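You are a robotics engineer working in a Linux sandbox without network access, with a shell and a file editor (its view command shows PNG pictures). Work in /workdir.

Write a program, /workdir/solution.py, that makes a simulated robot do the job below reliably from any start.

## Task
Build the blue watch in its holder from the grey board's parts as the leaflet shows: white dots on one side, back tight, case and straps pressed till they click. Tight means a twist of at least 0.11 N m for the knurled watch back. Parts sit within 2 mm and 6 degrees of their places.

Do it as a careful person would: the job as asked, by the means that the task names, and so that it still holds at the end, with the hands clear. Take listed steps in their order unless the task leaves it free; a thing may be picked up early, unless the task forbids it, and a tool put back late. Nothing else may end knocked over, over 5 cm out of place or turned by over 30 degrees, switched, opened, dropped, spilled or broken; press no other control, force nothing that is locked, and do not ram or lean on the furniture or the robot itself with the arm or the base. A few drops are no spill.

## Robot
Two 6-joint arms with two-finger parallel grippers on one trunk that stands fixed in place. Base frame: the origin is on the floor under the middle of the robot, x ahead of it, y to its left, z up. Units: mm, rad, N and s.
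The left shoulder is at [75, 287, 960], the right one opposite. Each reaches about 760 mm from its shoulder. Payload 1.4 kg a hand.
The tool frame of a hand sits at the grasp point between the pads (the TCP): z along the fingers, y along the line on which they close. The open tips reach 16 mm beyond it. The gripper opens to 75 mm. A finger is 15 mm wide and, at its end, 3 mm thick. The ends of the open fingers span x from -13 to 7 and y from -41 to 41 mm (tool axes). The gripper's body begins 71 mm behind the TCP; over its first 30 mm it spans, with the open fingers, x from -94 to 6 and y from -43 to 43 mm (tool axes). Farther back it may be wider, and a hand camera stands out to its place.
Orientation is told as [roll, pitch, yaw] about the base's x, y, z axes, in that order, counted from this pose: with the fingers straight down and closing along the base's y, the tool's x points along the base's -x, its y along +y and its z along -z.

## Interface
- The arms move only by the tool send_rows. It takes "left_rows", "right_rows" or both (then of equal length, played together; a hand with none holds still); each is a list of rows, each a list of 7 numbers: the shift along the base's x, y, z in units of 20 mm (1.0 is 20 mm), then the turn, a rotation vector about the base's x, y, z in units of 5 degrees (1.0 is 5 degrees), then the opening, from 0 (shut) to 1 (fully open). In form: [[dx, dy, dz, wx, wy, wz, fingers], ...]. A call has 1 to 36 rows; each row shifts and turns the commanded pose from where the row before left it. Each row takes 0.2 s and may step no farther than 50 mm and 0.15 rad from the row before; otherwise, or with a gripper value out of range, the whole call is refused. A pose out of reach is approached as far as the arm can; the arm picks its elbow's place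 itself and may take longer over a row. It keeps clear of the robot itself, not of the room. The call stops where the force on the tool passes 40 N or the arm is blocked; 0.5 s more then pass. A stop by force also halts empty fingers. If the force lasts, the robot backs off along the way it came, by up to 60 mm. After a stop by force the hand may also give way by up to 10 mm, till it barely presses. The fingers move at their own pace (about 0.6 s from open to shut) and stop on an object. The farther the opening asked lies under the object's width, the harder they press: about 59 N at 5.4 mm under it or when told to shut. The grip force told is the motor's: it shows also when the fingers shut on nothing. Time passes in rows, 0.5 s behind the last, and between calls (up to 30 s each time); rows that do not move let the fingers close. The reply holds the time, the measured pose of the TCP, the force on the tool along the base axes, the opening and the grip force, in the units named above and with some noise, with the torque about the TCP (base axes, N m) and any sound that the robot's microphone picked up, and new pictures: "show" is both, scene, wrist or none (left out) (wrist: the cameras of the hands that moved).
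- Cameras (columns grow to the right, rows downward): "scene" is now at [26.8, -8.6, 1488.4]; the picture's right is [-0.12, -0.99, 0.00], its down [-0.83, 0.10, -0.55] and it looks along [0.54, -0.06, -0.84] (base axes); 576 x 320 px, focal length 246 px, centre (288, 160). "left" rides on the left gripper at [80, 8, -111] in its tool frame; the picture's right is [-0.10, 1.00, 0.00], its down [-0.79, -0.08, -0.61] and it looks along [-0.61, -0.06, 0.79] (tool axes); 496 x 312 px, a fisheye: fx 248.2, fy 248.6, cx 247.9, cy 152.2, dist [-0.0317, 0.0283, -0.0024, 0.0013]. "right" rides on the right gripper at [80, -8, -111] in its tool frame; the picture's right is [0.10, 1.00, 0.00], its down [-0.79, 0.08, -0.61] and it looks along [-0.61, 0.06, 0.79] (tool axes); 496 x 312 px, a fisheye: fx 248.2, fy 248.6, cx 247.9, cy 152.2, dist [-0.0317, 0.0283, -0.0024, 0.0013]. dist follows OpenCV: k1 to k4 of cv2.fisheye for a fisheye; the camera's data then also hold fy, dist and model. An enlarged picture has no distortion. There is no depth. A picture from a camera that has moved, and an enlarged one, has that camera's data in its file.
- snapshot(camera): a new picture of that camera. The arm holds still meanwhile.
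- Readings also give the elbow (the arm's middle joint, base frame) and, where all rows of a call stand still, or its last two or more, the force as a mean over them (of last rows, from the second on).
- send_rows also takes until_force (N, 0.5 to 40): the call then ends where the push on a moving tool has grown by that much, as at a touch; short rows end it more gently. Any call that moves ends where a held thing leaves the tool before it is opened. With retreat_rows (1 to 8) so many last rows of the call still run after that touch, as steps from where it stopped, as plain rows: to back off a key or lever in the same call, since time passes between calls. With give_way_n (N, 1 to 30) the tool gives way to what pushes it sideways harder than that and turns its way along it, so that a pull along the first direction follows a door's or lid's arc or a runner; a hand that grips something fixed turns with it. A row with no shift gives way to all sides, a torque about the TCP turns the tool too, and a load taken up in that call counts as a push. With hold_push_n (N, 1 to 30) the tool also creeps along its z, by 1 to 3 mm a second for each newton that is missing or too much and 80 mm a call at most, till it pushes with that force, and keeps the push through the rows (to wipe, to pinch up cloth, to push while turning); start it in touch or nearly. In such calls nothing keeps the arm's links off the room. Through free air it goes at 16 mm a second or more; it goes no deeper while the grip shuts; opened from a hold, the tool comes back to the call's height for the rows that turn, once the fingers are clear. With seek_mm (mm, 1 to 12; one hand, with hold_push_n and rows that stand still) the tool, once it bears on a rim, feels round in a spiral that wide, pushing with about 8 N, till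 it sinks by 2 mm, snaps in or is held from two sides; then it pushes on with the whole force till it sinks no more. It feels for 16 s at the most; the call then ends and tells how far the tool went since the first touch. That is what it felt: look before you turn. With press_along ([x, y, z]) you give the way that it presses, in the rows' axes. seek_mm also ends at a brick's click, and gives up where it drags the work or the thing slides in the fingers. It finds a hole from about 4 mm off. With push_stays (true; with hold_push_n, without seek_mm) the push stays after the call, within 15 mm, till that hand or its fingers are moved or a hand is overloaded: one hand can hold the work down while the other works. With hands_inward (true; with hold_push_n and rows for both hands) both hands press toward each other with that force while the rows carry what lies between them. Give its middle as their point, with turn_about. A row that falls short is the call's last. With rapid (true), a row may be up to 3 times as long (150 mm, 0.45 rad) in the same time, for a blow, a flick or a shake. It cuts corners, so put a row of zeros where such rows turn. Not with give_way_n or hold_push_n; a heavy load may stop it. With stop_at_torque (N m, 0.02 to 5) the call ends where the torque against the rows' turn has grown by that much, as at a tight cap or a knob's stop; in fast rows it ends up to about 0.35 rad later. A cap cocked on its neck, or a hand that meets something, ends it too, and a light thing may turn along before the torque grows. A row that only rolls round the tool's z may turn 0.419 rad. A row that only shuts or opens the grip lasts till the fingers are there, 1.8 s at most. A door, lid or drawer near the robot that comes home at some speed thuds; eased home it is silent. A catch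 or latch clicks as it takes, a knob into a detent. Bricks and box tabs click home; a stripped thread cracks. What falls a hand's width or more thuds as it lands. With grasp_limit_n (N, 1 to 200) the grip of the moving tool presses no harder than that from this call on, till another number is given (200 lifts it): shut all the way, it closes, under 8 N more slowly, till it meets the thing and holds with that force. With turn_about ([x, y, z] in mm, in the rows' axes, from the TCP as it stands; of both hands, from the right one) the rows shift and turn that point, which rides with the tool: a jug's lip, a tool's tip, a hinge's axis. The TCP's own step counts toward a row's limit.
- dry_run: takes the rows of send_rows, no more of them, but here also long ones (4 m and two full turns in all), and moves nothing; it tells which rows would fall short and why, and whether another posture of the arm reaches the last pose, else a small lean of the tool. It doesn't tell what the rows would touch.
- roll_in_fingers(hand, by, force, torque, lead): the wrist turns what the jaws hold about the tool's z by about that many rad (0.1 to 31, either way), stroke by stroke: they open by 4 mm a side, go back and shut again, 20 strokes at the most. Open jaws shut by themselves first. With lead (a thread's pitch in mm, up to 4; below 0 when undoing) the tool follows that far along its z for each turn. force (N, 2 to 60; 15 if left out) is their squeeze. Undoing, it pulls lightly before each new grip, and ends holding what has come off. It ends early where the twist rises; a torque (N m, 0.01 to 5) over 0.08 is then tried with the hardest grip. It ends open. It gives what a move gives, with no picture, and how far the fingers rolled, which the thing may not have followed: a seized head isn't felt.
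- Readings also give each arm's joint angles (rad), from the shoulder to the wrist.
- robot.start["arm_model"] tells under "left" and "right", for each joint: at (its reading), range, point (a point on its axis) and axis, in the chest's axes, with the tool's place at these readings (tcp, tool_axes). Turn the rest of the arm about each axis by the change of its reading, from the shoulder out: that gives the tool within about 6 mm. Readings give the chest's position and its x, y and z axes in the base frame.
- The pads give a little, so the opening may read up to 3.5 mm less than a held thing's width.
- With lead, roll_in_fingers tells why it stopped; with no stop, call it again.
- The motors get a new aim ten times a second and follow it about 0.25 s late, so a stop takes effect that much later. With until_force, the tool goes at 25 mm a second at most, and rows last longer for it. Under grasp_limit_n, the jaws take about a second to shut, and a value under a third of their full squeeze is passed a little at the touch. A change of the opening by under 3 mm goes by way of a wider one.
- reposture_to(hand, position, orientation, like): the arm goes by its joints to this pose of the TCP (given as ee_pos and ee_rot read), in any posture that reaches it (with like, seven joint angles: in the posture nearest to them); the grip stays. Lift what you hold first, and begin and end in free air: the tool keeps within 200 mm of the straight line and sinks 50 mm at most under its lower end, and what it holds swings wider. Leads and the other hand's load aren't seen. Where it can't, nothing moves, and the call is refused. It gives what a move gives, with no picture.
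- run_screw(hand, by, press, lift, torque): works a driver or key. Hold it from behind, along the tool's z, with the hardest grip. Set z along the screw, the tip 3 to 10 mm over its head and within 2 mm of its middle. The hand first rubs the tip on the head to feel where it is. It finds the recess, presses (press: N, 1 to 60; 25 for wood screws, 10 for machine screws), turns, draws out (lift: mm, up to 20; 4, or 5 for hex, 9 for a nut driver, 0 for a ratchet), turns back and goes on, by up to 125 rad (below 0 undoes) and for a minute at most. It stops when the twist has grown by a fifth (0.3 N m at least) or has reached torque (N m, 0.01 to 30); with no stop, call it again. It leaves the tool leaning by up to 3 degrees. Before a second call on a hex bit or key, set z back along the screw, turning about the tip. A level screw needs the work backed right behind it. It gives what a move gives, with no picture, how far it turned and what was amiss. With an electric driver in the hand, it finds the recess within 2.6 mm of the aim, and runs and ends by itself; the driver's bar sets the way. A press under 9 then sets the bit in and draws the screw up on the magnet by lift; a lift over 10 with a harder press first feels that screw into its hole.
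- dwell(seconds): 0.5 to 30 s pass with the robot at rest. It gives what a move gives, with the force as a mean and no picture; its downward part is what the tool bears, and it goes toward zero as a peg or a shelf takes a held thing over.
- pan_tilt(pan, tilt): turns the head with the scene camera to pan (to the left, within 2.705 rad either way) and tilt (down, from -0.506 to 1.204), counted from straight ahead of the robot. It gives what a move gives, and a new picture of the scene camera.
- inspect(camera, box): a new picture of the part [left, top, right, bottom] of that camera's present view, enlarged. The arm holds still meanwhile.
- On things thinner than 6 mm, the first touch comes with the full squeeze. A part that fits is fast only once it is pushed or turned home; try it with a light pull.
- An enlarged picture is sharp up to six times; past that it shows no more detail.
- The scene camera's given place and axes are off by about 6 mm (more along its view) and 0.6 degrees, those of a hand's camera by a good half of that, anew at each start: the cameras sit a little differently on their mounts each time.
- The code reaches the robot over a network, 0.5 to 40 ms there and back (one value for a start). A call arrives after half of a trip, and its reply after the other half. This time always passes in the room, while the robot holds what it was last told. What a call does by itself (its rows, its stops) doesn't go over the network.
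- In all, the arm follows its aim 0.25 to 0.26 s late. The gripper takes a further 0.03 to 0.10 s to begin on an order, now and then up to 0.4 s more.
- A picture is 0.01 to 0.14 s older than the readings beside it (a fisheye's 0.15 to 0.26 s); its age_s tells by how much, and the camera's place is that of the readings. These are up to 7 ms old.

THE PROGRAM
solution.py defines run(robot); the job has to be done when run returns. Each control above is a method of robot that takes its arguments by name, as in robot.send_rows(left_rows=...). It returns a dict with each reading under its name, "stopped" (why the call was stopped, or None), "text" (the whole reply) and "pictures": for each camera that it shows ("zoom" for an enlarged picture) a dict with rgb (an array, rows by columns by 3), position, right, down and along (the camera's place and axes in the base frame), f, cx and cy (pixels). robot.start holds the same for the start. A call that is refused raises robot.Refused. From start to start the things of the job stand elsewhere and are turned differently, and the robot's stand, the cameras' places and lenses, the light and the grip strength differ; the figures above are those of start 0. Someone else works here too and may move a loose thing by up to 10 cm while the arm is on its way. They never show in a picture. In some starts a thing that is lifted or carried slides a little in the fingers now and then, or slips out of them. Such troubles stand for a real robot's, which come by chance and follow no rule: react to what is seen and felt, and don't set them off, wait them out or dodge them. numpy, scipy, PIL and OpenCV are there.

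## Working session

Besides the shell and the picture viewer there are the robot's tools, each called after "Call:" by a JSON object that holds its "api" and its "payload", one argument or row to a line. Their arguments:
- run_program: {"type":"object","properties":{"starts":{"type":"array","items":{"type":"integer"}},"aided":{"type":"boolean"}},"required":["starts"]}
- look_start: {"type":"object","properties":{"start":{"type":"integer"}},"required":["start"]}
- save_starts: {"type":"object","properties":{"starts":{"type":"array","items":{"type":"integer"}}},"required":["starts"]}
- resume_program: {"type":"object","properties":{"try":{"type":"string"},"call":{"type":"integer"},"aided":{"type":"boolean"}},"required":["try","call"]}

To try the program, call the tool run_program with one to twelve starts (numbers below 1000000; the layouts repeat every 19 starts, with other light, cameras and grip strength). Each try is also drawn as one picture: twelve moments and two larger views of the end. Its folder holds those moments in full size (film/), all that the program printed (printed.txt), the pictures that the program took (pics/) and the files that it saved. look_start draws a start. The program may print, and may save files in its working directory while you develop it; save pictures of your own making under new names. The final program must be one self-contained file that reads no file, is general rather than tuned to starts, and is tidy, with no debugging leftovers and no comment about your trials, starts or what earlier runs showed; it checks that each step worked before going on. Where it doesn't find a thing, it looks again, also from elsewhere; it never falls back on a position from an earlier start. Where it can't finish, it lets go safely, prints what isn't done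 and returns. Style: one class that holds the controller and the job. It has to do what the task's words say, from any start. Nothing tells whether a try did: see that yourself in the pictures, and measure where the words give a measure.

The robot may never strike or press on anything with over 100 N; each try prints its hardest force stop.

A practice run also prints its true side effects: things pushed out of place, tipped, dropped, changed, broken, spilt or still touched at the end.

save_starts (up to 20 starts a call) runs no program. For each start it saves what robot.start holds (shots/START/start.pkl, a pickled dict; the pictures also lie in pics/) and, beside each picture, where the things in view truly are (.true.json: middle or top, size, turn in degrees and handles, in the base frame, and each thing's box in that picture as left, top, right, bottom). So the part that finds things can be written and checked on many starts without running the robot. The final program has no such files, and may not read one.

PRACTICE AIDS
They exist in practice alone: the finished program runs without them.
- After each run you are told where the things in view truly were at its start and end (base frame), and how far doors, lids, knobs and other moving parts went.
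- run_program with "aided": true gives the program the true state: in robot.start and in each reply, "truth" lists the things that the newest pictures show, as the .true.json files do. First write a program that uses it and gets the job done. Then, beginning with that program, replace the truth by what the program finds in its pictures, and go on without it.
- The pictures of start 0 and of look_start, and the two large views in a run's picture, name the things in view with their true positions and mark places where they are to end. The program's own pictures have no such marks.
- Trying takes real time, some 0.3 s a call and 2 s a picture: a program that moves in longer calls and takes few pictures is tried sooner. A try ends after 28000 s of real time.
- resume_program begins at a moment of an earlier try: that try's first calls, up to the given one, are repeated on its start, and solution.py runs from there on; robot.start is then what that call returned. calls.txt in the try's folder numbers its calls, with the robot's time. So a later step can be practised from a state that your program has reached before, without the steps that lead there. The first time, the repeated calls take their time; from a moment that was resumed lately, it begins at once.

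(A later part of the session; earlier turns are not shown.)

```bash
cd /workdir && sed -n 1,420p src/d_job.py
```

```text
# ----------------------------------------------------------------------------------- the job

def part(kind, width, tips, home, seat, entry, play, proud=0.0, press=None, grip=0.0, middle=0.0, turns=range(0, 360, 15)):
    """How a part is handled.

    kind: whether it 'lies' in the open, is 'sunk' in the case, 'clicks' or 'screws' home.
    width: between the fingers. tips: height of the fingertips over its underside. home: its rest
    on the board. seat: its pose in the holder. entry: the height over the seat at which it, or
    the fingers, meet the watch. play: how far off it may be let go. proud: how high it stands
    till it is pressed or screwed home. press: the height, the opening and the angles at which the
    fingertips press it. grip, middle: where along its y the left and the right hand take it. turns: the
    angles from which it can be taken.
    """
    return SimpleNamespace(kind=kind, width=width, tips=tips, home=home and pose((*home, 14)), seat=seat, entry=entry,
                           play=play, proud=proud, press=press, grip=grip, middle=middle, turns=turns)


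STRAP = dict(entry=4.7, play=0.35, proud=1.4, press=(4.4, 13.0, [-90]), grip=-2.5, turns=(90, 270))
PARTS = {
    'bezel': part('lies', 42, 1.0, (55.5, 85), pose((0, 0, 13.44)), entry=3.5, play=0.8),
    'case': part('clicks', 40.3, 6.5, None, pose((0, 0, 15.15)), entry=3.8, play=0.5, proud=1.7, press=(11.9, 35.0, [-90]),
                 turns=[a + b for a in (90, 270) for b in range(-40, 41, 10)]),
    'display': part('sunk', 35, 1.5, (55.5, -85), pose((0, 0, 16.1)), entry=10.6, play=0.45, press=(8.2, 17.0, [-10, -30])),
    'ring': part('sunk', 35, 2.0, (-11.5, 85), pose((0, 0, 20.25)), entry=6.3, play=0.6, press=(4.2, 28.5, [-90])),
    'back': part('screws', 41.8, 2.8, (-11.5, 10), pose((0, 0, 24.71)), entry=3.6, play=0.45, proud=1.1,
                 press=(7.0, 24.0, [-90])),
    'buckle strap': part('clicks', 20, 0.8, (-12, -40), pose((0, -32.07, 21.15)), middle=-34, **STRAP),
    'holed strap': part('clicks', 20, 0.8, (-62, 20), pose((0, 32.07, 21.15), 180), middle=-45, **STRAP),
}
TWIST = 0.18                        # N m asked for the back
STROKE, STROKE_LEAN = 190, -15      # of the hand on the back; this lean puts the wrist right over it
HANDS = {'left': 'holder', 'right': 'board'}                            # what each arm takes its bearings from
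PARKED = {'left': pose((260, 500, 980), 0, -10) @ DOWN, 'right': pose((220, -530, 980), -40, -10) @ DOWN}
TABLE = 780.0
FEET = {'holder': 1.7, 'board': 0.0}                                    # heights of their frames over the table
TABLE_IN_FRONT = 90.0               # from the holder's middle to the table's edge
CARRY_HEIGHT = TABLE + 80           # of the TCP: clear of all that lies about, yet so low that a slip does no harm
RESERVE = 8.0                       # an arm that is nearer to its full stretch follows badly
FULL_OPENING, SPARE = 75.0, 11.0    # the widest opening, and how much wider than a part the fingers go
TOUCH, HARDEST_PRESS = 7.0, 28.0    # N; the first is more than the joints' friction shows
DIRECT = 6.0                        # the cost of a grasp under which the left hand takes a part itself
SWING = np.array([0.05, 0.06, 0.1, 0.1, 0.1, 0.12])                     # how far each joint turns in one row
STICTION = np.array([0.004, 0.009, 0.006, 0.006, 0.006, 0.005])         # how far each joint may trail its command
JOINT_SCATTER = np.array([0.004, 0.002, 0.002, 0.0015, 0.0015, 0.002])  # the first joint also has play
LYING_FLAT = (10, 10, 0.3, 0.2, 0.2, 10)
HAND_BODY = np.vstack([lattice([-94, -44, 6], [-43, 0, 43], [-71, -101]), lattice([60, 105], [-25, 25], [-90, -130])])


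def hand_points(width):
    """Points on the fingers, the gripper's body and its camera."""
    tips = np.vstack([FINGER_SECTIONS[0] + share * (FINGER_SECTIONS[1] - FINGER_SECTIONS[0]) for share in (0, 0.25, 0.5, 1)])
    return np.vstack([*on_fingers(np.vstack([tips, (tips[:2] + tips[2:4]) / 2]), width), HAND_BODY])


def grasp(name, along, turn, lean):
    """The tool's pose on a part. It leans about the line on which the fingers close, one corner lowest."""
    contact = np.clip(0.6 - lean / 4, -3.5, 4.8)
    low_corner = max((6 - contact) * -np.sin(np.radians(lean)), (contact + 4.8) * np.sin(np.radians(lean)))
    return pose((0, along, PARTS[name].tips + low_corner), turn, lean) @ DOWN @ pose((-contact, 0, -16))


def best_change(miss, slopes):
    """The joint change that takes a miss under 1 most surely, given that a joint which moves at all jumps."""
    best = np.inf, None
    for used in lattice(*[(0, 1)] * 6)[1:]:
        change = np.linalg.lstsq(slopes * used, miss, rcond=None)[0] * used
        scatter = used * (JOINT_SCATTER ** 2 + np.maximum(0.004 - np.abs(change), 0) ** 2)
        left = norm(miss - slopes @ change)
        best = min(best, (left ** 2 + scatter @ (slopes ** 2).sum(0) + 1000 * (left > 0.9), change), key=lambda found: found[0])
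    return best[1]


class WatchBuilder:
    """The controller of both arms and the job that they do."""

    def __init__(self, robot):
        self.robot, self.reply = robot, robot.start
        self.errors = {hand: NO_ERROR for hand in HANDS}            # how each tool stands off its readings
        self.mounts = {hand: inv(self.reading(hand)) @ camera_pose(robot.start['pictures'][hand]) for hand in HANDS}
        self.leads = {hand: np.zeros(6) for hand in HANDS}          # commanded joint angles minus read ones
        self.openings = {hand: FULL_OPENING for hand in HANDS}
        self.scene_picture = robot.start['pictures']['scene']
        self.edge = None                                            # x of the table's front edge
        self.places = {}                                            # poses of the things that lie about
        self.built = []                                             # the parts put into the holder
        self.case_shift = np.eye(4)                                 # how the case lies off its seat
        self.held = None                                            # the hand, its part and that part's pose in it
        self.clicked = False                                        # whether the newest part was heard to click

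    # ---- moving

    def call(self, control, **arguments):
        reply = getattr(self.robot, control)(**arguments)
        self.clicked |= any(word in str(reply.get('heard')) for word in ('snap', 'click'))
        if control != 'inspect':
            self.reply = reply
        return reply

    def reading(self, hand):
        """The tool's pose as read. The joint angles tell its turn more finely than its own reading does."""
        side, angles = 1 if hand == 'right' else -1, np.delete(self.reply[hand + '_joint angles'], 2)
        tool = forward(hand, (angles - (0, 0, 0, 0, np.pi / 2, 0)) * (side, 1, 1, 1, -side, -side))
        tool[:3, 3] = self.reply[hand + '_ee_pos']
        return tool

    def joints(self, hand):
        return inverse(hand, self.reading(hand))[0]

    def joints_for(self, hand, tool):
        return inverse(hand, tool, self.errors[hand], RESERVE)[0]

    def tool(self, hand, q=None):
        """The tool's true pose as reckoned, now or at other joint angles."""
        return forward(hand, self.joints(hand) if q is None else q, self.errors[hand])

    def push(self, hand):
        """The force with which the tool bears down."""
        return self.reply[hand + '_wrist_force'][2]

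    def correct(self, hand, change):
        """Takes up that the tool truly stands off its reckoned pose by a change."""
        q, true = self.joints(hand), change @ self.tool(hand)
        self.errors[hand] = least_squares(lambda error: difference(true, forward(hand, q, error)), self.errors[hand], method='lm').x

    def send(self, hand, steps, **feeling):
        """Sends steps (shifts and rotation vectors) as rows, and raises if they fail or the held part is lost."""
        rows = [[*(step[:3] / 20), *(np.degrees(step[3:]) / 5), self.openings[hand] / FULL_OPENING] for step in steps]
        for first in range(0, len(rows), 36):
            self.call('send_rows', show='none', **{hand + '_rows': np.array(rows[first:first + 36]).tolist()}, **feeling)
            if self.held and self.held.hand == hand and self.reply[hand + '_width'] < PARTS[self.held.name].width - 8:
                name, self.held = self.held.name, None
                raise RuntimeError(f'the {name} slipped out of the {hand} hand')
            if self.reply['stopped'] and not feeling:
                raise RuntimeError(f'the {hand} arm was {self.reply["stopped"]}')

    def follow(self, hand, path, pace=25.0, still=2, **feeling):
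        """Moves through joint angles. The command keeps the lead over the arm that it has now."""
        steps, last = [], forward(hand, self.joints(hand))
        for q in path:
            goal = forward(hand, q)
            step = difference(goal, last)
            count = int(max(norm(step[:3]) / pace, norm(step[3:]) / 0.13)) + 1
            steps, last = steps + [step / count] * count, goal
        self.send(hand, steps + [np.zeros(6)] * still, **feeling)
        self.leads[hand] = np.clip(self.leads[hand] + path[-1] - self.joints(hand), -STICTION, STICTION)

    def move(self, hand, goal, pace=25.0, still=2):
        self.follow(hand, [self.joints_for(hand, goal)], pace, still)

    def rise(self, hand, height):
        """Goes straight up till the TCP is at least at a height."""
        start = self.tool(hand)
        for _ in range(4):
            if self.tool(hand)[2, 3] > height - 4:
                return
            self.move(hand, raised(start, height - start[2, 3]), pace=12, still=1)

    def travel(self, hand, goal):
        """Rises clear of the things, swings over by the joints and sinks to the goal."""
        self.rise(hand, CARRY_HEIGHT)
        q0, q1 = self.joints(hand), self.joints_for(hand, raised(goal, max(CARRY_HEIGHT - goal[2, 3], 0)))
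        start, above = self.tool(hand), self.tool(hand, q1)
        path = []
        for share in np.linspace(0, 1, int((np.abs(q1 - q0) / SWING).max()) + 2)[1:]:
            between = self.tool(hand, q0 + share * (q1 - q0))
            lowest = start[2, 3] + share * (above[2, 3] - start[2, 3])
            path.append(self.joints_for(hand, self.clear_of_leaflet(raised(between, max(lowest - between[2, 3], 0)))))
        self.follow(hand, path + [q1])
        self.settle(hand, above, 3, 4)
        if above[2, 3] > goal[2, 3] + 1:
            self.settle(hand, goal, 2.5, 2.5)

    def clear_of_leaflet(self, tool):
        """A pose drawn back toward the robot as far as keeps the hand well away from the standing leaflet."""
        if 'leaflet' not in self.places:
            return tool
        points = apply(inv(self.places['leaflet']) @ tool, hand_points(FULL_OPENING))
        beside = np.maximum(np.abs(points[:, 1]) - SHAPES['leaflet'].high[1] - 35, 0)
        return pose((-1.2 * max((65 - points[:, 2] - 2.5 * beside).max(), 0), 0, 0)) @ tool

    def settle(self, hand, goal, sideways, upright, degrees=1.5, point=(0, 0, 16), above=0.0, floor=0.0, tries=25):
        """Corrects the command until a point of the tool rests within the tolerances of its goal.

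        The joints stick and then jump, so each step moves only those that promise a gain. With a
        height above, the point stops that much short, on the arc by which the shoulder alone
        would bring it down to the goal. Where the point dips under a floor, it is left there.
        """
        at = pose(point)
        scale = 1 / np.r_[sideways, sideways, upright, np.radians(degrees) * np.ones(3)]
        for count in range(tries + 1):
            q = self.joints(hand)
            now = self.tool(hand) @ at
            slopes = np.array([difference(self.tool(hand, q + step) @ at, now) * 1000 for step in np.eye(6) / 1000]).T
            miss = difference(goal @ at, now)
            if above:
                arc = slopes[:, 1] / slopes[2, 1] - np.eye(6)[2]
                miss, slopes = miss - arc * miss[2] + np.eye(6)[2] * above, slopes - np.outer(arc, slopes[2])
            miss, slopes = miss * scale, slopes * scale[:, None]
            there = max(norm(miss[:2]), abs(miss[2]), norm(miss[3:])) < 1
            if there or count == tries or count and now[2, 3] < floor:
                return there
            if self.push(hand) > TOUCH:
                self.move(hand, raised(self.tool(hand), self.push(hand)), still=1)
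                return False
            change = best_change(miss, slopes)
            if np.abs(change).max() > 0.06:
                change = self.joints_for(hand, raised(goal, above)) - q
            way, lead = np.sign(change), self.leads[hand]
            slack = np.maximum(0.6 * STICTION - way * lead, 0)
            self.follow(hand, [q + way * (slack + np.maximum(np.abs(change) - 0.003, 0.0015))], pace=8, still=1)

    def turn_shoulder(self, angle):
        """Lowers the left hand by its shoulder alone, which leaves the other joints stuck where they are."""
        self.follow('left', [self.joints('left') + np.eye(6)[1] * angle], still=1)

    def ease_off(self):
        """Takes a press back by the shoulder alone, till the left hand has come clear."""
        height = self.tool('left')[2, 3]
        for _ in range(12):
            if self.tool('left')[2, 3] > height + 3:
                break
            self.turn_shoulder(-0.025)

    def set_fingers(self, hand, opening):
        self.openings[hand] = opening
        self.send(hand, [np.zeros(6)] * 3)

    def park(self, hand):
        if norm(self.tool(hand)[:3, 3] - PARKED[hand][:3, 3]) > 30:
            self.rise(hand, CARRY_HEIGHT + 40)
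            self.travel(hand, PARKED[hand])

    # ---- looking

    def scene_view(self, centre, width):
        """The scene camera's enlarged picture, so many of its pixels wide, around a point."""
        whole = self.scene_picture
        size = np.array(whole['rgb'].shape[1::-1])
        x, y, z = apply(inv(camera_pose(whole)), np.array([centre], float))[0]
        extent = size * width / size[0]
        corner = np.clip(np.array([whole['cx'], whole['cy']]) + whole['f'] * np.array([x, y]) / z - extent / 2, 0, size - extent)
        picture = self.call('inspect', camera='scene', box=np.r_[corner, corner + extent].tolist())['pictures']['zoom']
        return make_view(picture, camera_pose(picture), 15)

    def hand_view(self, hand, centre, radius, masked=True):
        """A hand camera's enlarged picture of a ball around a point."""
        whole, tool = self.robot.start['pictures'][hand], self.tool(hand)
        camera = tool @ self.mounts[hand]
        size = np.array(whole['rgb'].shape[1::-1])
        ray = apply(inv(camera), np.array([centre], float))[0]
        aside = ray[:2] / norm(ray[:2]) * np.arctan2(norm(ray[:2]), ray[2])
        extent = np.clip(2 * whole['f'] * np.arctan(radius / norm(ray)), size[0] / 6, size[1])
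        corner = np.clip(np.array([whole['cx'], whole['cy']]) + whole['f'] * aside - extent / 2, 0, size - extent)
        picture = self.call('inspect', camera=hand, box=np.r_[corner, corner + extent].tolist())['pictures']['zoom']
        view = make_view(picture, camera, 5)
        if masked:
            mask_fingers(view, tool, self.reply[hand + '_width'])
        return view

    def seat(self, name):
        """Where a part belongs: the bezel and the case in the holder, the others on the case as it lies."""
        return self.places['holder'] @ (np.eye(4) if name == 'bezel' else self.case_shift) @ PARTS[name].seat

    def things(self, without=()):
        """The shapes and poses of all that lies on the table or in the holder."""
        poses = {**self.places, **{name: self.seat(name) for name in self.built}}
        return [(SHAPES[name], where) for name, where in poses.items() if name not in without]

    def hiding(self, where, *names):
        """The parts, other than the named ones, that may hide a thing at a pose."""
        others = [(thing, place) for thing, place in self.things((*names, 'board', 'leaflet', 'holder'))
                  if norm(place[:2, 3] - where[:2, 3]) < 150]
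        if self.held and self.held.name not in names:
            others.append((SHAPES[self.held.name], self.tool(self.held.hand) @ self.held.pose))
        return others

    def survey(self):
        """Finds the holder, the board and the leaflet with the scene camera."""
        for hand in HANDS:
            self.park(hand)
        for pan, tilt, width in ((0, 1.05, 330), (0, 0.95, 420), (0.4, 1.0, 420), (-0.4, 1.0, 420)):
            self.scene_picture = self.call('pan_tilt', pan=pan, tilt=tilt)['pictures']['scene']
            centre = apply(pose(yaw=np.degrees(pan)), np.array([[520, 0, TABLE]]))[0]
            views = [self.scene_view(centre, width)]
            found = {}
            for name, foot in FEET.items():
                guesses = [pose(centre + (0, 0, foot), yaw) for yaw in range(0, 360, 6)]
                rough = levelled(search(views, SHAPES[name], guesses, (200, 400), LYING_FLAT, tries=4)[0])
                close = [self.scene_view(rough[:3, 3], SHAPES[name].high[0] + 80)]
                found[name] = better(*(search(close, SHAPES[name], [rough @ pose(yaw=yaw)], 6, LYING_FLAT, tries=1)
                                       for yaw in (0, 180)))
            if min(score for _, score in found.values()) > 1.4:
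                self.places.update({name: levelled(where) for name, (where, _) in found.items()})
                holder = self.places['holder'][:3, 3]
                guesses = [pose(holder + (90, 90, 0), yaw, -54) for yaw in spread(24, 4)]
                self.places['leaflet'] = search(views, SHAPES['leaflet'], guesses, (100, 200), (10, 10, 0.3, 2, 2, 10))[0]
                self.edge = self.edge or holder[0] - TABLE_IN_FRONT
                return
        raise RuntimeError('the holder and the board are not to be seen')

    def ground(self, place):
        """The height of what lies under a place: the table, the board or the holder's plate."""
        for name in FEET:
            plate, (x, y, _) = SHAPES[name].solids[0], apply(inv(self.places[name]), np.array([place], float))[0]
            if abs(x) < plate.high[0] and abs(y) < plate.high[1]:
                return TABLE + FEET[name] + plate.high[2]
        return TABLE

    def register(self, hand, name, view, reach, turn=0):
        """Corrects an arm's reckoned pose by its camera's view of the holder or the board; tells if it saw it."""
        known = self.places[name]
        leans = spread(turn / 2, 4) if turn > 6 else [0]
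        guesses = [known @ pose((0, 0, z), yaw, pitch, roll)
                   for z in spread(reach / 4, 5) for yaw in spread(turn, 2.5) for pitch in leans for roll in leans]
        where, score = search([view], SHAPES[name], guesses, reach, (reach,) * 3 + (turn + 1,) * 3, self.hiding(known), 2 + int(turn / 2))
        if score > 1.3:
            self.correct(hand, known @ inv(where))
            view.camera = known @ inv(where) @ view.camera
        return score > 1.3

    def overlook(self, hand):
        """Brings a hand's camera high over the holder or the board."""
        centre = self.places[HANDS[hand]][:3, 3]
        yaw = -60 if hand == 'left' else np.degrees(np.arctan2(*(centre - ARM_BASE[hand])[1::-1]))
        self.travel(hand, pose(centre + (0, 0, 120), yaw) @ pose((-45, 0, 0), pitch=-20) @ DOWN)

    def calibrate(self, hand):
        """Learns where a hand's camera sits against its fingers, and where the arm truly is."""
        self.errors[hand], self.openings[hand] = NO_ERROR, 45.0
        self.overlook(hand)
        for aside in (30, -60, 30):
            tool = self.tool(hand)
            view = self.hand_view(hand, apply(tool, np.array([[0, 0, 2]]))[0], 42, masked=False)
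            shift, score = finger_shift(view, tool, self.reply[hand + '_width'])
            if score > 0.55:
                self.mounts[hand] = pose(shift) @ self.mounts[hand]
                break
            self.travel(hand, pose((0, aside, 0)) @ tool)
        else:
            raise RuntimeError(f'the {hand} fingers are not to be seen')
        for turn in (5, 9, 12):
            if self.register(hand, HANDS[hand], self.hand_view(hand, self.places[HANDS[hand]][:3, 3], 190), 40, turn):
                return self.park(hand)
        raise RuntimeError(f'the {hand} camera does not find the {HANDS[hand]}')

    def table_views(self):
        """Pictures of the table with their middles: first from the scene camera, then from each hand."""
        board = self.places['board'][:3, 3]
        for aside in (0, 300, -250):
            yield self.scene_view(board + (0, aside, 0), 192), board + (0, aside, 0)
        for hand, name in HANDS.items():
            self.overlook(hand)
            view = self.hand_view(hand, self.places[name][:3, 3], 250)
            self.park(hand)
            yield view, np.r_[board[0], self.places[name][1, 3], TABLE]

    def spot_on_rests(self):
        """Notes the parts that lie on their rests on the board, and forgets where the others were."""
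        views = [self.scene_view(self.places['board'][:3, 3], 192)]
        for name, spec in PARTS.items():
            self.places.pop(name, None)
            if spec.home is not None and name not in self.built:
                where, score = search(views, SHAPES[name], [self.places['board'] @ spec.home], 8, LYING_FLAT, tries=1)
                if score > 1.1:
                    self.places[name] = levelled(where)

    def spot(self, name):
        """Looks for a part anywhere on the table in front of the board's far edge."""
        thing, best = SHAPES[name], (None, 0.0)
        for view, middle in self.table_views():
            guesses = [pose(middle + (-10, 0, 3), yaw) for yaw in (range(0, 360, 10) if thing.turns else [0])]
            where, score = search([view], thing, guesses, (155, 290), LYING_FLAT, tries=5)
            ray = where[:3, 3] - view.camera[:3, 3]
            best = better(best, (pose(ray * (self.ground(where[:3, 3]) - where[2, 3]) / ray[2]) @ levelled(where), score))
            if score > 1.35:
                break
        if best[1] > 1.0:
            self.places[name] = best[0]

    def see(self, hand, name, reach):
        """Measures a lying part with a hand's camera. One that lies flat also tells the arm its height."""
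        thing, known = SHAPES[name], self.places[name]
        others = self.hiding(known, name)
        views = [self.hand_view(hand, apply(known, (thing.low + thing.high)[None] / 2)[0], thing.size / 2 + reach + 5)]
        yaws = spread(0.6 * reach, 5) if thing.turns else [0]
        guesses = [known @ pose((0, 0, z), yaw) for z in spread(reach / 3, 3) for yaw in yaws]
        where, score = search(views, thing, guesses, reach, (5, 5, 5, 3, 3, 5), others)
        if score < 1.65:
            guesses = [levelled(known) @ pose((0, 0, z), yaw, pitch, roll) for z in (-6, 0, 6) for yaw in yaws
                       for pitch in spread(12, 12) for roll in spread(12, 12)]
            where, score = better((where, score), search(views, thing, guesses, reach, (5, 5, 5, 8, 8, 5), others, 6))
        if score < 1.15:
            raise RuntimeError(f'the {name} is not where it was')
        if tilt_of(where) < 3.5:
            lift = pose((0, 0, known[2, 3] - where[2, 3]))
            self.correct(hand, lift)
            where = lift @ levelled(where)
        self.places[name] = where

    def see_held(self, view):
        """Measures the pose of the held part in the fingers; tells if it saw it."""
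        thing, tool = SHAPES[self.held.name], self.tool(self.held.hand)
        known = tool @ self.held.pose
        where, score = search([view], thing, [known], 2.5, (2, 2, 2, 2, 2, 2), tries=1)
        if score < 1.3:
            pivot = tool @ pose((0, 0, 14))
            guesses = [pivot @ pose((0, 0, z), pitch=lean) @ inv(pivot) @ known for z in spread(4, 2) for lean in spread(20, 5)]
            where, score = better((where, score), search([view], thing, guesses, 10, (3, 3, 3, 4, 4, 4)))
        if score > 0.9:
            self.held.pose = inv(tool) @ where
        return score > 0.9

    def see_watch(self, name, reach):
        """Looks at a part's seat, and measures the holder, the case in it and a held part in that one picture."""
        centre = (self.seat(name) + self.seat('case'))[:3, 3] / 2
        if self.held:
            centre[2] = (self.tool('left') @ self.held.pose)[2, 3] - 4
        view = self.hand_view('left', centre, 62)
        if not self.register('left', 'holder', view, reach):
```

```bash
cd /workdir && sed -n 420,746p src/d_job.py
```

```text
        if not self.register('left', 'holder', view, reach):
            raise RuntimeError('the holder is not where it was')
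        if self.held and not self.see_held(view):
            raise RuntimeError(f'the {name} does not sit in the fingers as it should')
        if 'case' in self.built and name != 'case':
            self.see_case(view, closed='strap' in name)
        return view

    def see_case(self, view, closed):
        """Measures how the case lies in the holder, where it has some play."""
        seat = self.places['holder'] @ PARTS['case'].seat
        thing, left_out = (SHAPES['closed case'], ('case', 'back')) if closed else (SHAPES['case'], ('case',))
        where, score = search([view], thing, [seat], 3 if closed else 2, (1, 1, 0.2, 0.15, 0.15, 1), self.hiding(seat, *left_out), 1)
        if score < 0.7 and self.reply['left_width'] > 45:
            raise RuntimeError('the case has left its seat')
        self.note_case(where)

    def note_case(self, where):
        shift = inv(self.places['holder']) @ where
        self.case_shift = pose((*shift[:2, 3], 0), yaw_of(shift))

    # ---- planning

    def strain(self, hand, tools):
        """A cost for each tool pose that grows toward the end of the arm's reach and of the wrist's range."""
        cost = 0
        for height in (0, 30):
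            q, spare = inverse(hand, raised(tools, height), self.errors[hand])
            room = (WRIST_LIMITS - np.abs(q[..., 3:])).min(-1)
            cost = np.maximum(cost, np.where((spare < RESERVE) | (room < 0.05), np.inf,
                                             6 * ramp(spare, 35, RESERVE) ** 2 + 4 * ramp(room, 0.3, 0.05) ** 2))
        return cost

    def clearance(self, points, without):
        """For each set of points, the least distance to the things."""
        least = np.full(points.shape[:-2], np.inf)
        for thing, where in self.things(without):
            local = apply(inv(where), points)
            near = (np.maximum(thing.low - local, local - thing.high).max(-1) < 30).any(-1)
            least[near] = np.minimum(least[near], distance(thing.solids, local[near]).min(-1))
        return least

    def crowding(self, name, tools):
        """A cost for how near the open hand comes to other things on its way down to each pose."""
        points = apply(tools, hand_points(PARTS[name].width + SPARE)) + (0, 0, 3)
        return (30 * ramp(self.clearance(points, (name,)), 2, -3) + 2 * ramp(self.clearance(points + (0, 0, 8), (name,)), 9, 2)
                + 10 * ramp(self.clearance(points[:, -len(HAND_BODY):], ()), 25, 0))

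    def at_seat(self, name, turns):
        """Poses of the left tool on a seated part, turned against the holder by some angles, and their costs."""
        ways = lattice(np.array(turns) - yaw_of(PARTS[name].seat), range(0, -26, -5))
        tools = np.array([grasp(name, PARTS[name].grip, *way) for way in ways])
        return tools, (ways[:, 1] / 20) ** 2 + self.strain('left', self.seat(name) @ tools)

    def grasps(self, hand, name):
        """The ways in which a hand can hold a part, as poses of the tool on it, and their costs."""
        spec = PARTS[name]
        if hand == 'right':
            ways = lattice(spec.turns, range(-35, 26, 5))
            return np.array([grasp(name, spec.middle, *way) for way in ways]), (ways[:, 1] / 20) ** 2
        tools, cost = self.at_seat(name, [-90])
        turns = [0] if SHAPES[name].turns else spec.turns
        return np.vstack([pose(yaw=turn) @ tools for turn in turns]), np.tile(cost, len(turns))

    def relays(self, name):
        """Free poses for a part on the table, and what it costs to get it from each into the left hand."""
        rows = lattice(self.edge + np.array([22, 30, 45, 65, 90]), [self.places['board'][1, 3] - 210, *spread(180, 20)],
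                       range(0, 360, 15))
        spots = np.array([pose((x, y, TABLE), yaw) for x, y, yaw in rows]) @ pose((0, -PARTS[name].middle, 0))
        outline = apply(spots, thinned(SHAPES[name].edges[:, :3], 80))
        room, brink = self.clearance(outline, (name,)), outline[..., 0].min(-1) - self.edge
        free = (room > 11) & (brink > 0)
        spots, cost = spots[free], (4 * ramp(room, 30, 11) ** 2 + 4 * ramp(brink, 20, 0) ** 2)[free]
        tools, grasp_cost = self.grasps('left', name)
        direct = cost + (grasp_cost + self.strain('left', spots[:, None] @ tools)).min(1)
        tools, grasp_cost = self.grasps('right', name)
        strain = self.strain('right', spots[:, None] @ tools)
        regrasped = cost + 8 + (grasp_cost + strain + (strain + direct[:, None]).min(0)).min(1)
        return spots, np.minimum(np.minimum(direct, regrasped), cost + 60)

    def plan(self, hand, name):
        """The best grasp on a part where it lies, and its cost."""
        tools, cost = self.grasps(hand, name)
        cost = cost + self.strain(hand, self.places[name] @ tools) + self.crowding(name, self.places[name] @ tools)
        if hand == 'right' and cost.min() < np.inf:
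            tools, cost = tools[cost < np.inf], cost[cost < np.inf]
            spots, onward = self.relays(name)
            cost += (onward[:, None] + self.strain(hand, spots[:, None] @ tools)).min(0)
        return tools[cost.argmin()], cost.min()

    # ---- handling

    def take(self, hand, name):
        """Grips a lying part and lifts it."""
        self.openings[hand] = PARTS[name].width + SPARE
        for height, reach in ((45, 25), (14, 8)):
            tool, cost = self.plan(hand, name)
            if cost == np.inf:
                raise RuntimeError(f'the {hand} hand cannot get at the {name}')
            self.travel(hand, raised(self.places[name] @ tool, height))
            self.see(hand, name, reach)
        goal = self.places[name] @ tool
        self.settle(hand, raised(goal, 4), 1.2, 2)
        self.settle(hand, goal, 1.0, 0.8)
        self.set_fingers(hand, 0.0)
        if abs(self.reply[hand + '_width'] - PARTS[name].width + 1.5) > 3:
            self.set_fingers(hand, PARTS[name].width + SPARE)
            raise RuntimeError(f'the {hand} hand missed the {name}')
        where = inv(self.tool(hand)) @ self.places.pop(name)
        centred = pose((0, -where[1, 3], 0)) @ where
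        if not SHAPES[name].turns:
            centred = centred @ pose(yaw=yaw_of(inv(centred) @ DOWN) + 90)
        self.held = SimpleNamespace(hand=hand, name=name, pose=centred)
        self.rise(hand, CARRY_HEIGHT)

    def let_go(self):
        hand, name, where = self.held.hand, self.held.name, self.tool(self.held.hand) @ self.held.pose
        self.held = None
        self.set_fingers(hand, PARTS[name].width + SPARE - 2)
        return where

    def put_down(self):
        """Sets the held part on the table, feeling for it, and takes the hand out of the way."""
        hand, name = self.held.hand, self.held.name
        spots, cost = self.relays(name)
        tools = spots @ inv(self.held.pose)
        spot = spots[(cost + self.strain(hand, tools) + self.crowding(name, tools)).argmin()]
        self.travel(hand, raised(spot, 30) @ inv(self.held.pose))
        self.see_held(self.hand_view(hand, (self.tool(hand) @ self.held.pose)[:3, 3], SHAPES[name].size))
        self.settle(hand, raised(spot, 12) @ inv(self.held.pose), 2, 3)
        for _ in range(8):
            before = self.tool(hand)
            self.move(hand, raised(before, -5), pace=3, still=1)
            if before[2, 3] - self.tool(hand)[2, 3] < 2 and self.push(hand) > TOUCH / 2:
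                break
        self.move(hand, raised(self.tool(hand), max(self.push(hand), 0)), still=1)
        where = self.let_go()
        self.places[name] = pose((*where[:2, 3], TABLE), yaw_of(where))
        self.park(hand)

    def fetch(self, name):
        """Gets a part into the left hand, by way of the right one where that is needed."""
        if name not in self.places:
            raise RuntimeError(f'the {name} is not to be seen')
        for _ in range(3):
            cost = self.plan('left', name)[1]
            if cost < DIRECT or cost < self.plan('right', name)[1] + 8:
                break
            self.park('left')
            self.take('right', name)
            self.put_down()
        self.take('left', name)

    # ---- building

    def drop_in(self, name):
        """Brings the held part to rest just over what guides it into its seat, and lets it go."""
        spec = PARTS[name]
        degrees = np.array([2.3, 2.3, 1.8 if SHAPES[name].turns else 10])
        self.travel('left', raised(self.seat(name), spec.entry + 14) @ inv(self.held.pose))
        self.see_watch(name, 15)
        height = spec.entry + 2.3
        catching = self.seat(name)[2, 3] + spec.entry if spec.kind == 'screws' else 0.0    # a thread takes hold down there
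        for count in range(16):
            play = spec.play + 0.04 * count
            limits = (0.8 * play, 1.3, degrees) if count else (1.2, 1.5, 0.8)
            goal = raised(self.seat(name), height if count else height + 1) @ inv(self.held.pose)
            if not self.settle('left', goal, *limits, self.held.pose[:3, 3], floor=catching, tries=12):
                height = min(height + 0.4, spec.entry + 3.5)
            self.see_watch(name, 5)
            where = self.tool('left') @ self.held.pose
            miss = difference(where, self.seat(name))
            aimed = norm(miss[:2]) < play and miss[2] < height + 2.2 and norm(np.degrees(miss[3:]) / degrees) < 1.1
            if aimed or where[2, 3] < catching and norm(miss[:2]) < 1.2:
                self.let_go()
                self.built.append(name)
                self.clicked = False
                return
        raise RuntimeError(f'the {name} does not come to rest over its seat')

    def examine(self, name, degrees):
        """Looks from two sides at a part that was put in, and tells its pose and whether that is its seat."""
        thing, proud, views = SHAPES[name], PARTS[name].proud, []
        self.rise('left', CARRY_HEIGHT)
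        self.openings['left'] = 65.0
        for yaw, back in ((-20, 35), (-90, 0)):
            over = self.places['holder'] @ pose(PARTS[name].seat[:3, 3] * (1, 0.5, 0) + (0, 0, 62), yaw)
            self.travel('left', over @ pose((-back, 0, 0), pitch=-5) @ DOWN)
            views.append(self.see_watch(name, 12))
        seat = self.seat(name)
        others = self.hiding(seat, name)
        seated, score = search(views, thing, [seat, raised(seat, proud)], 1.5, (1, 1, 1, 1, 1, 2), others, 1)
        guesses = [seat @ pose((0, 0, z), 0, pitch, roll) for z in (2, 5, 8) for pitch in spread(8, 8) for roll in spread(8, 8)]
        where, score = better((seated, score + 0.03), search(views, thing, guesses, 8, (2, 2, 2, 4, 4, 4), others))
        if score < 1.15:
            self.built.remove(name)
            raise RuntimeError(f'the {name} is not to be seen in the holder')
        miss = difference(where, seat)
        right = norm(miss[:2]) < 1.9 and miss[2] < proud + 1.2 and norm(miss[3:5]) < 0.06 and abs(miss[5]) < np.radians(degrees)
        if right and name == 'case':
            self.note_case(where)
        return where, right

    def press(self, name, height, force):
        """Presses with the fingertips on a part that stands so high over its seat, up to a force or a click."""
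        spec = PARTS[name]
        top, self.openings['left'], turns = spec.press
        tools, cost = self.at_seat(name, turns)
        tool = raised(tools[cost.argmin()], top + height - spec.tips)
        self.travel('left', raised(self.seat(name) @ tool, 9))
        for _ in range(2):
            self.see_watch(name, 8)
            self.settle('left', self.seat(name) @ tool, 0.6, 2, above=4)
        for _ in range(28):
            if self.clicked or self.push('left') > force:
                break
            self.turn_shoulder(0.008)

    def nudge(self, name, where):
        """Presses lightly on a part that lies askew in the case, turns it true and rubs it toward its low side."""
        miss, downhill = difference(where, self.seat(name)), where[:2, 2]
        self.press(name, miss[2] + 10 * norm(downhill), TOUCH - 1)
        centre = pose(where[:3, 3])
        change = pose((*np.clip(60 * downhill - miss[:2], -7, 7), 0), -np.degrees(miss[5]))
        self.move('left', centre @ change @ inv(centre) @ self.tool('left'), pace=1)

    def stroke(self):
        """Grips the back and turns it, bearing down on it, till the twist rises; tells the angle turned."""
        bearing = np.degrees(np.arctan2(*(self.seat('back')[:3, 3] - ARM_BASE['left'])[1::-1]))
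        tool = pose((0, 0, 3.6), bearing + STROKE / 2 - yaw_of(self.seat('back')), STROKE_LEAN) @ DOWN @ pose((-1.5, 0, -16))
        self.openings['left'] = PARTS['back'].width + SPARE
        self.travel('left', raised(self.seat('back') @ tool, 14))
        self.see_watch('back', 12)
        self.settle('left', raised(self.seat('back') @ tool, 3), 1, 1.5)
        self.see_watch('back', 5)
        self.settle('left', self.seat('back') @ tool, 0.7, 0.8, 1.0)
        self.set_fingers('left', 0.0)
        start, centre = self.tool('left'), pose(self.seat('back')[:3, 3])
        gripped = abs(self.reply['left_width'] - PARTS['back'].width + 1.5) < 3
        if gripped:
            path = [self.joints_for('left', centre @ pose(yaw=-turn) @ inv(centre) @ start) for turn in np.linspace(0, STROKE, 34)]
            self.follow('left', path, still=1, hold_push_n=3, press_along=[0, 0, -1], stop_at_torque=TWIST)
        turned, stop = (yaw_of(start @ inv(self.tool('left'))) + 60) % 360 - 60, str(self.reply['stopped'])
        self.openings['left'] = PARTS['back'].width + SPARE
        self.move('left', raised(self.tool('left'), 20), pace=5)
        if not gripped:
            raise RuntimeError('the left hand missed the back')
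        return turned if 'torque' in stop else STROKE

    def screw(self):
        """Turns the back till one stroke has ended by the twist and the next hardly turns it any more."""
        last = STROKE
        for _ in range(8):
            turned = self.stroke()
            if turned < 30 and last < STROKE:
                return
            last = turned
        raise RuntimeError('the back does not get tight')

    def mount(self, name):
        """Does one step of the leaflet, going on from where an earlier attempt at it ended."""
        kind, tight = PARTS[name].kind, False
        for count in range(7):
            if name not in self.built:
                self.fetch(name)
                self.drop_in(name)
            if kind == 'clicks' and self.clicked:
                return
            where, right = self.examine(name, 2.2 + 0.7 * count if kind == 'sunk' else 5)
            miss = difference(where, self.seat(name))
            if right and kind == 'clicks':
                self.press(name, PARTS[name].proud, HARDEST_PRESS)
                self.ease_off()
            elif right and kind == 'screws' and not (tight and miss[2] < 0.7):
                self.screw()
                tight = True
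            elif right:
                return
            elif kind in ('sunk', 'screws') and norm(miss[:2]) < 6:
                self.nudge(name, where)
                self.ease_off()
            else:
                self.built.remove(name)
                self.places[name] = where
        raise RuntimeError(f'the {name} does not go home')

    def take_stock(self):
        """Frees the hands, and finds the things and the arms' true poses anew."""
        self.survey()
        if self.held:
            self.put_down()
        for hand in HANDS:
            self.calibrate(hand)
        self.spot_on_rests()
        for name in PARTS:
            if name not in self.built and name not in self.places:
                self.spot(name)

    def withdraw(self):
        """Puts down what is still held and takes both hands away."""
        for _ in range(3):
            try:
                if self.held:
                    self.put_down()
                for hand in HANDS:
                    self.park(hand)
                return
            except (RuntimeError, self.robot.Refused) as mishap:
                print(f'While withdrawing, {mishap}.')

    def build(self):
        todo = list(PARTS)
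        for _ in range(10):
            try:
                self.take_stock()
                while todo:
                    self.mount(todo[0])
                    todo.pop(0)
                break
            except (RuntimeError, self.robot.Refused) as mishap:
                print(f'Looking again, since {mishap}.')
        self.withdraw()
        print(f'Not done: {", ".join(todo)}.' if todo else 'The watch is built.')


def run(robot):
    WatchBuilder(robot).build()
```

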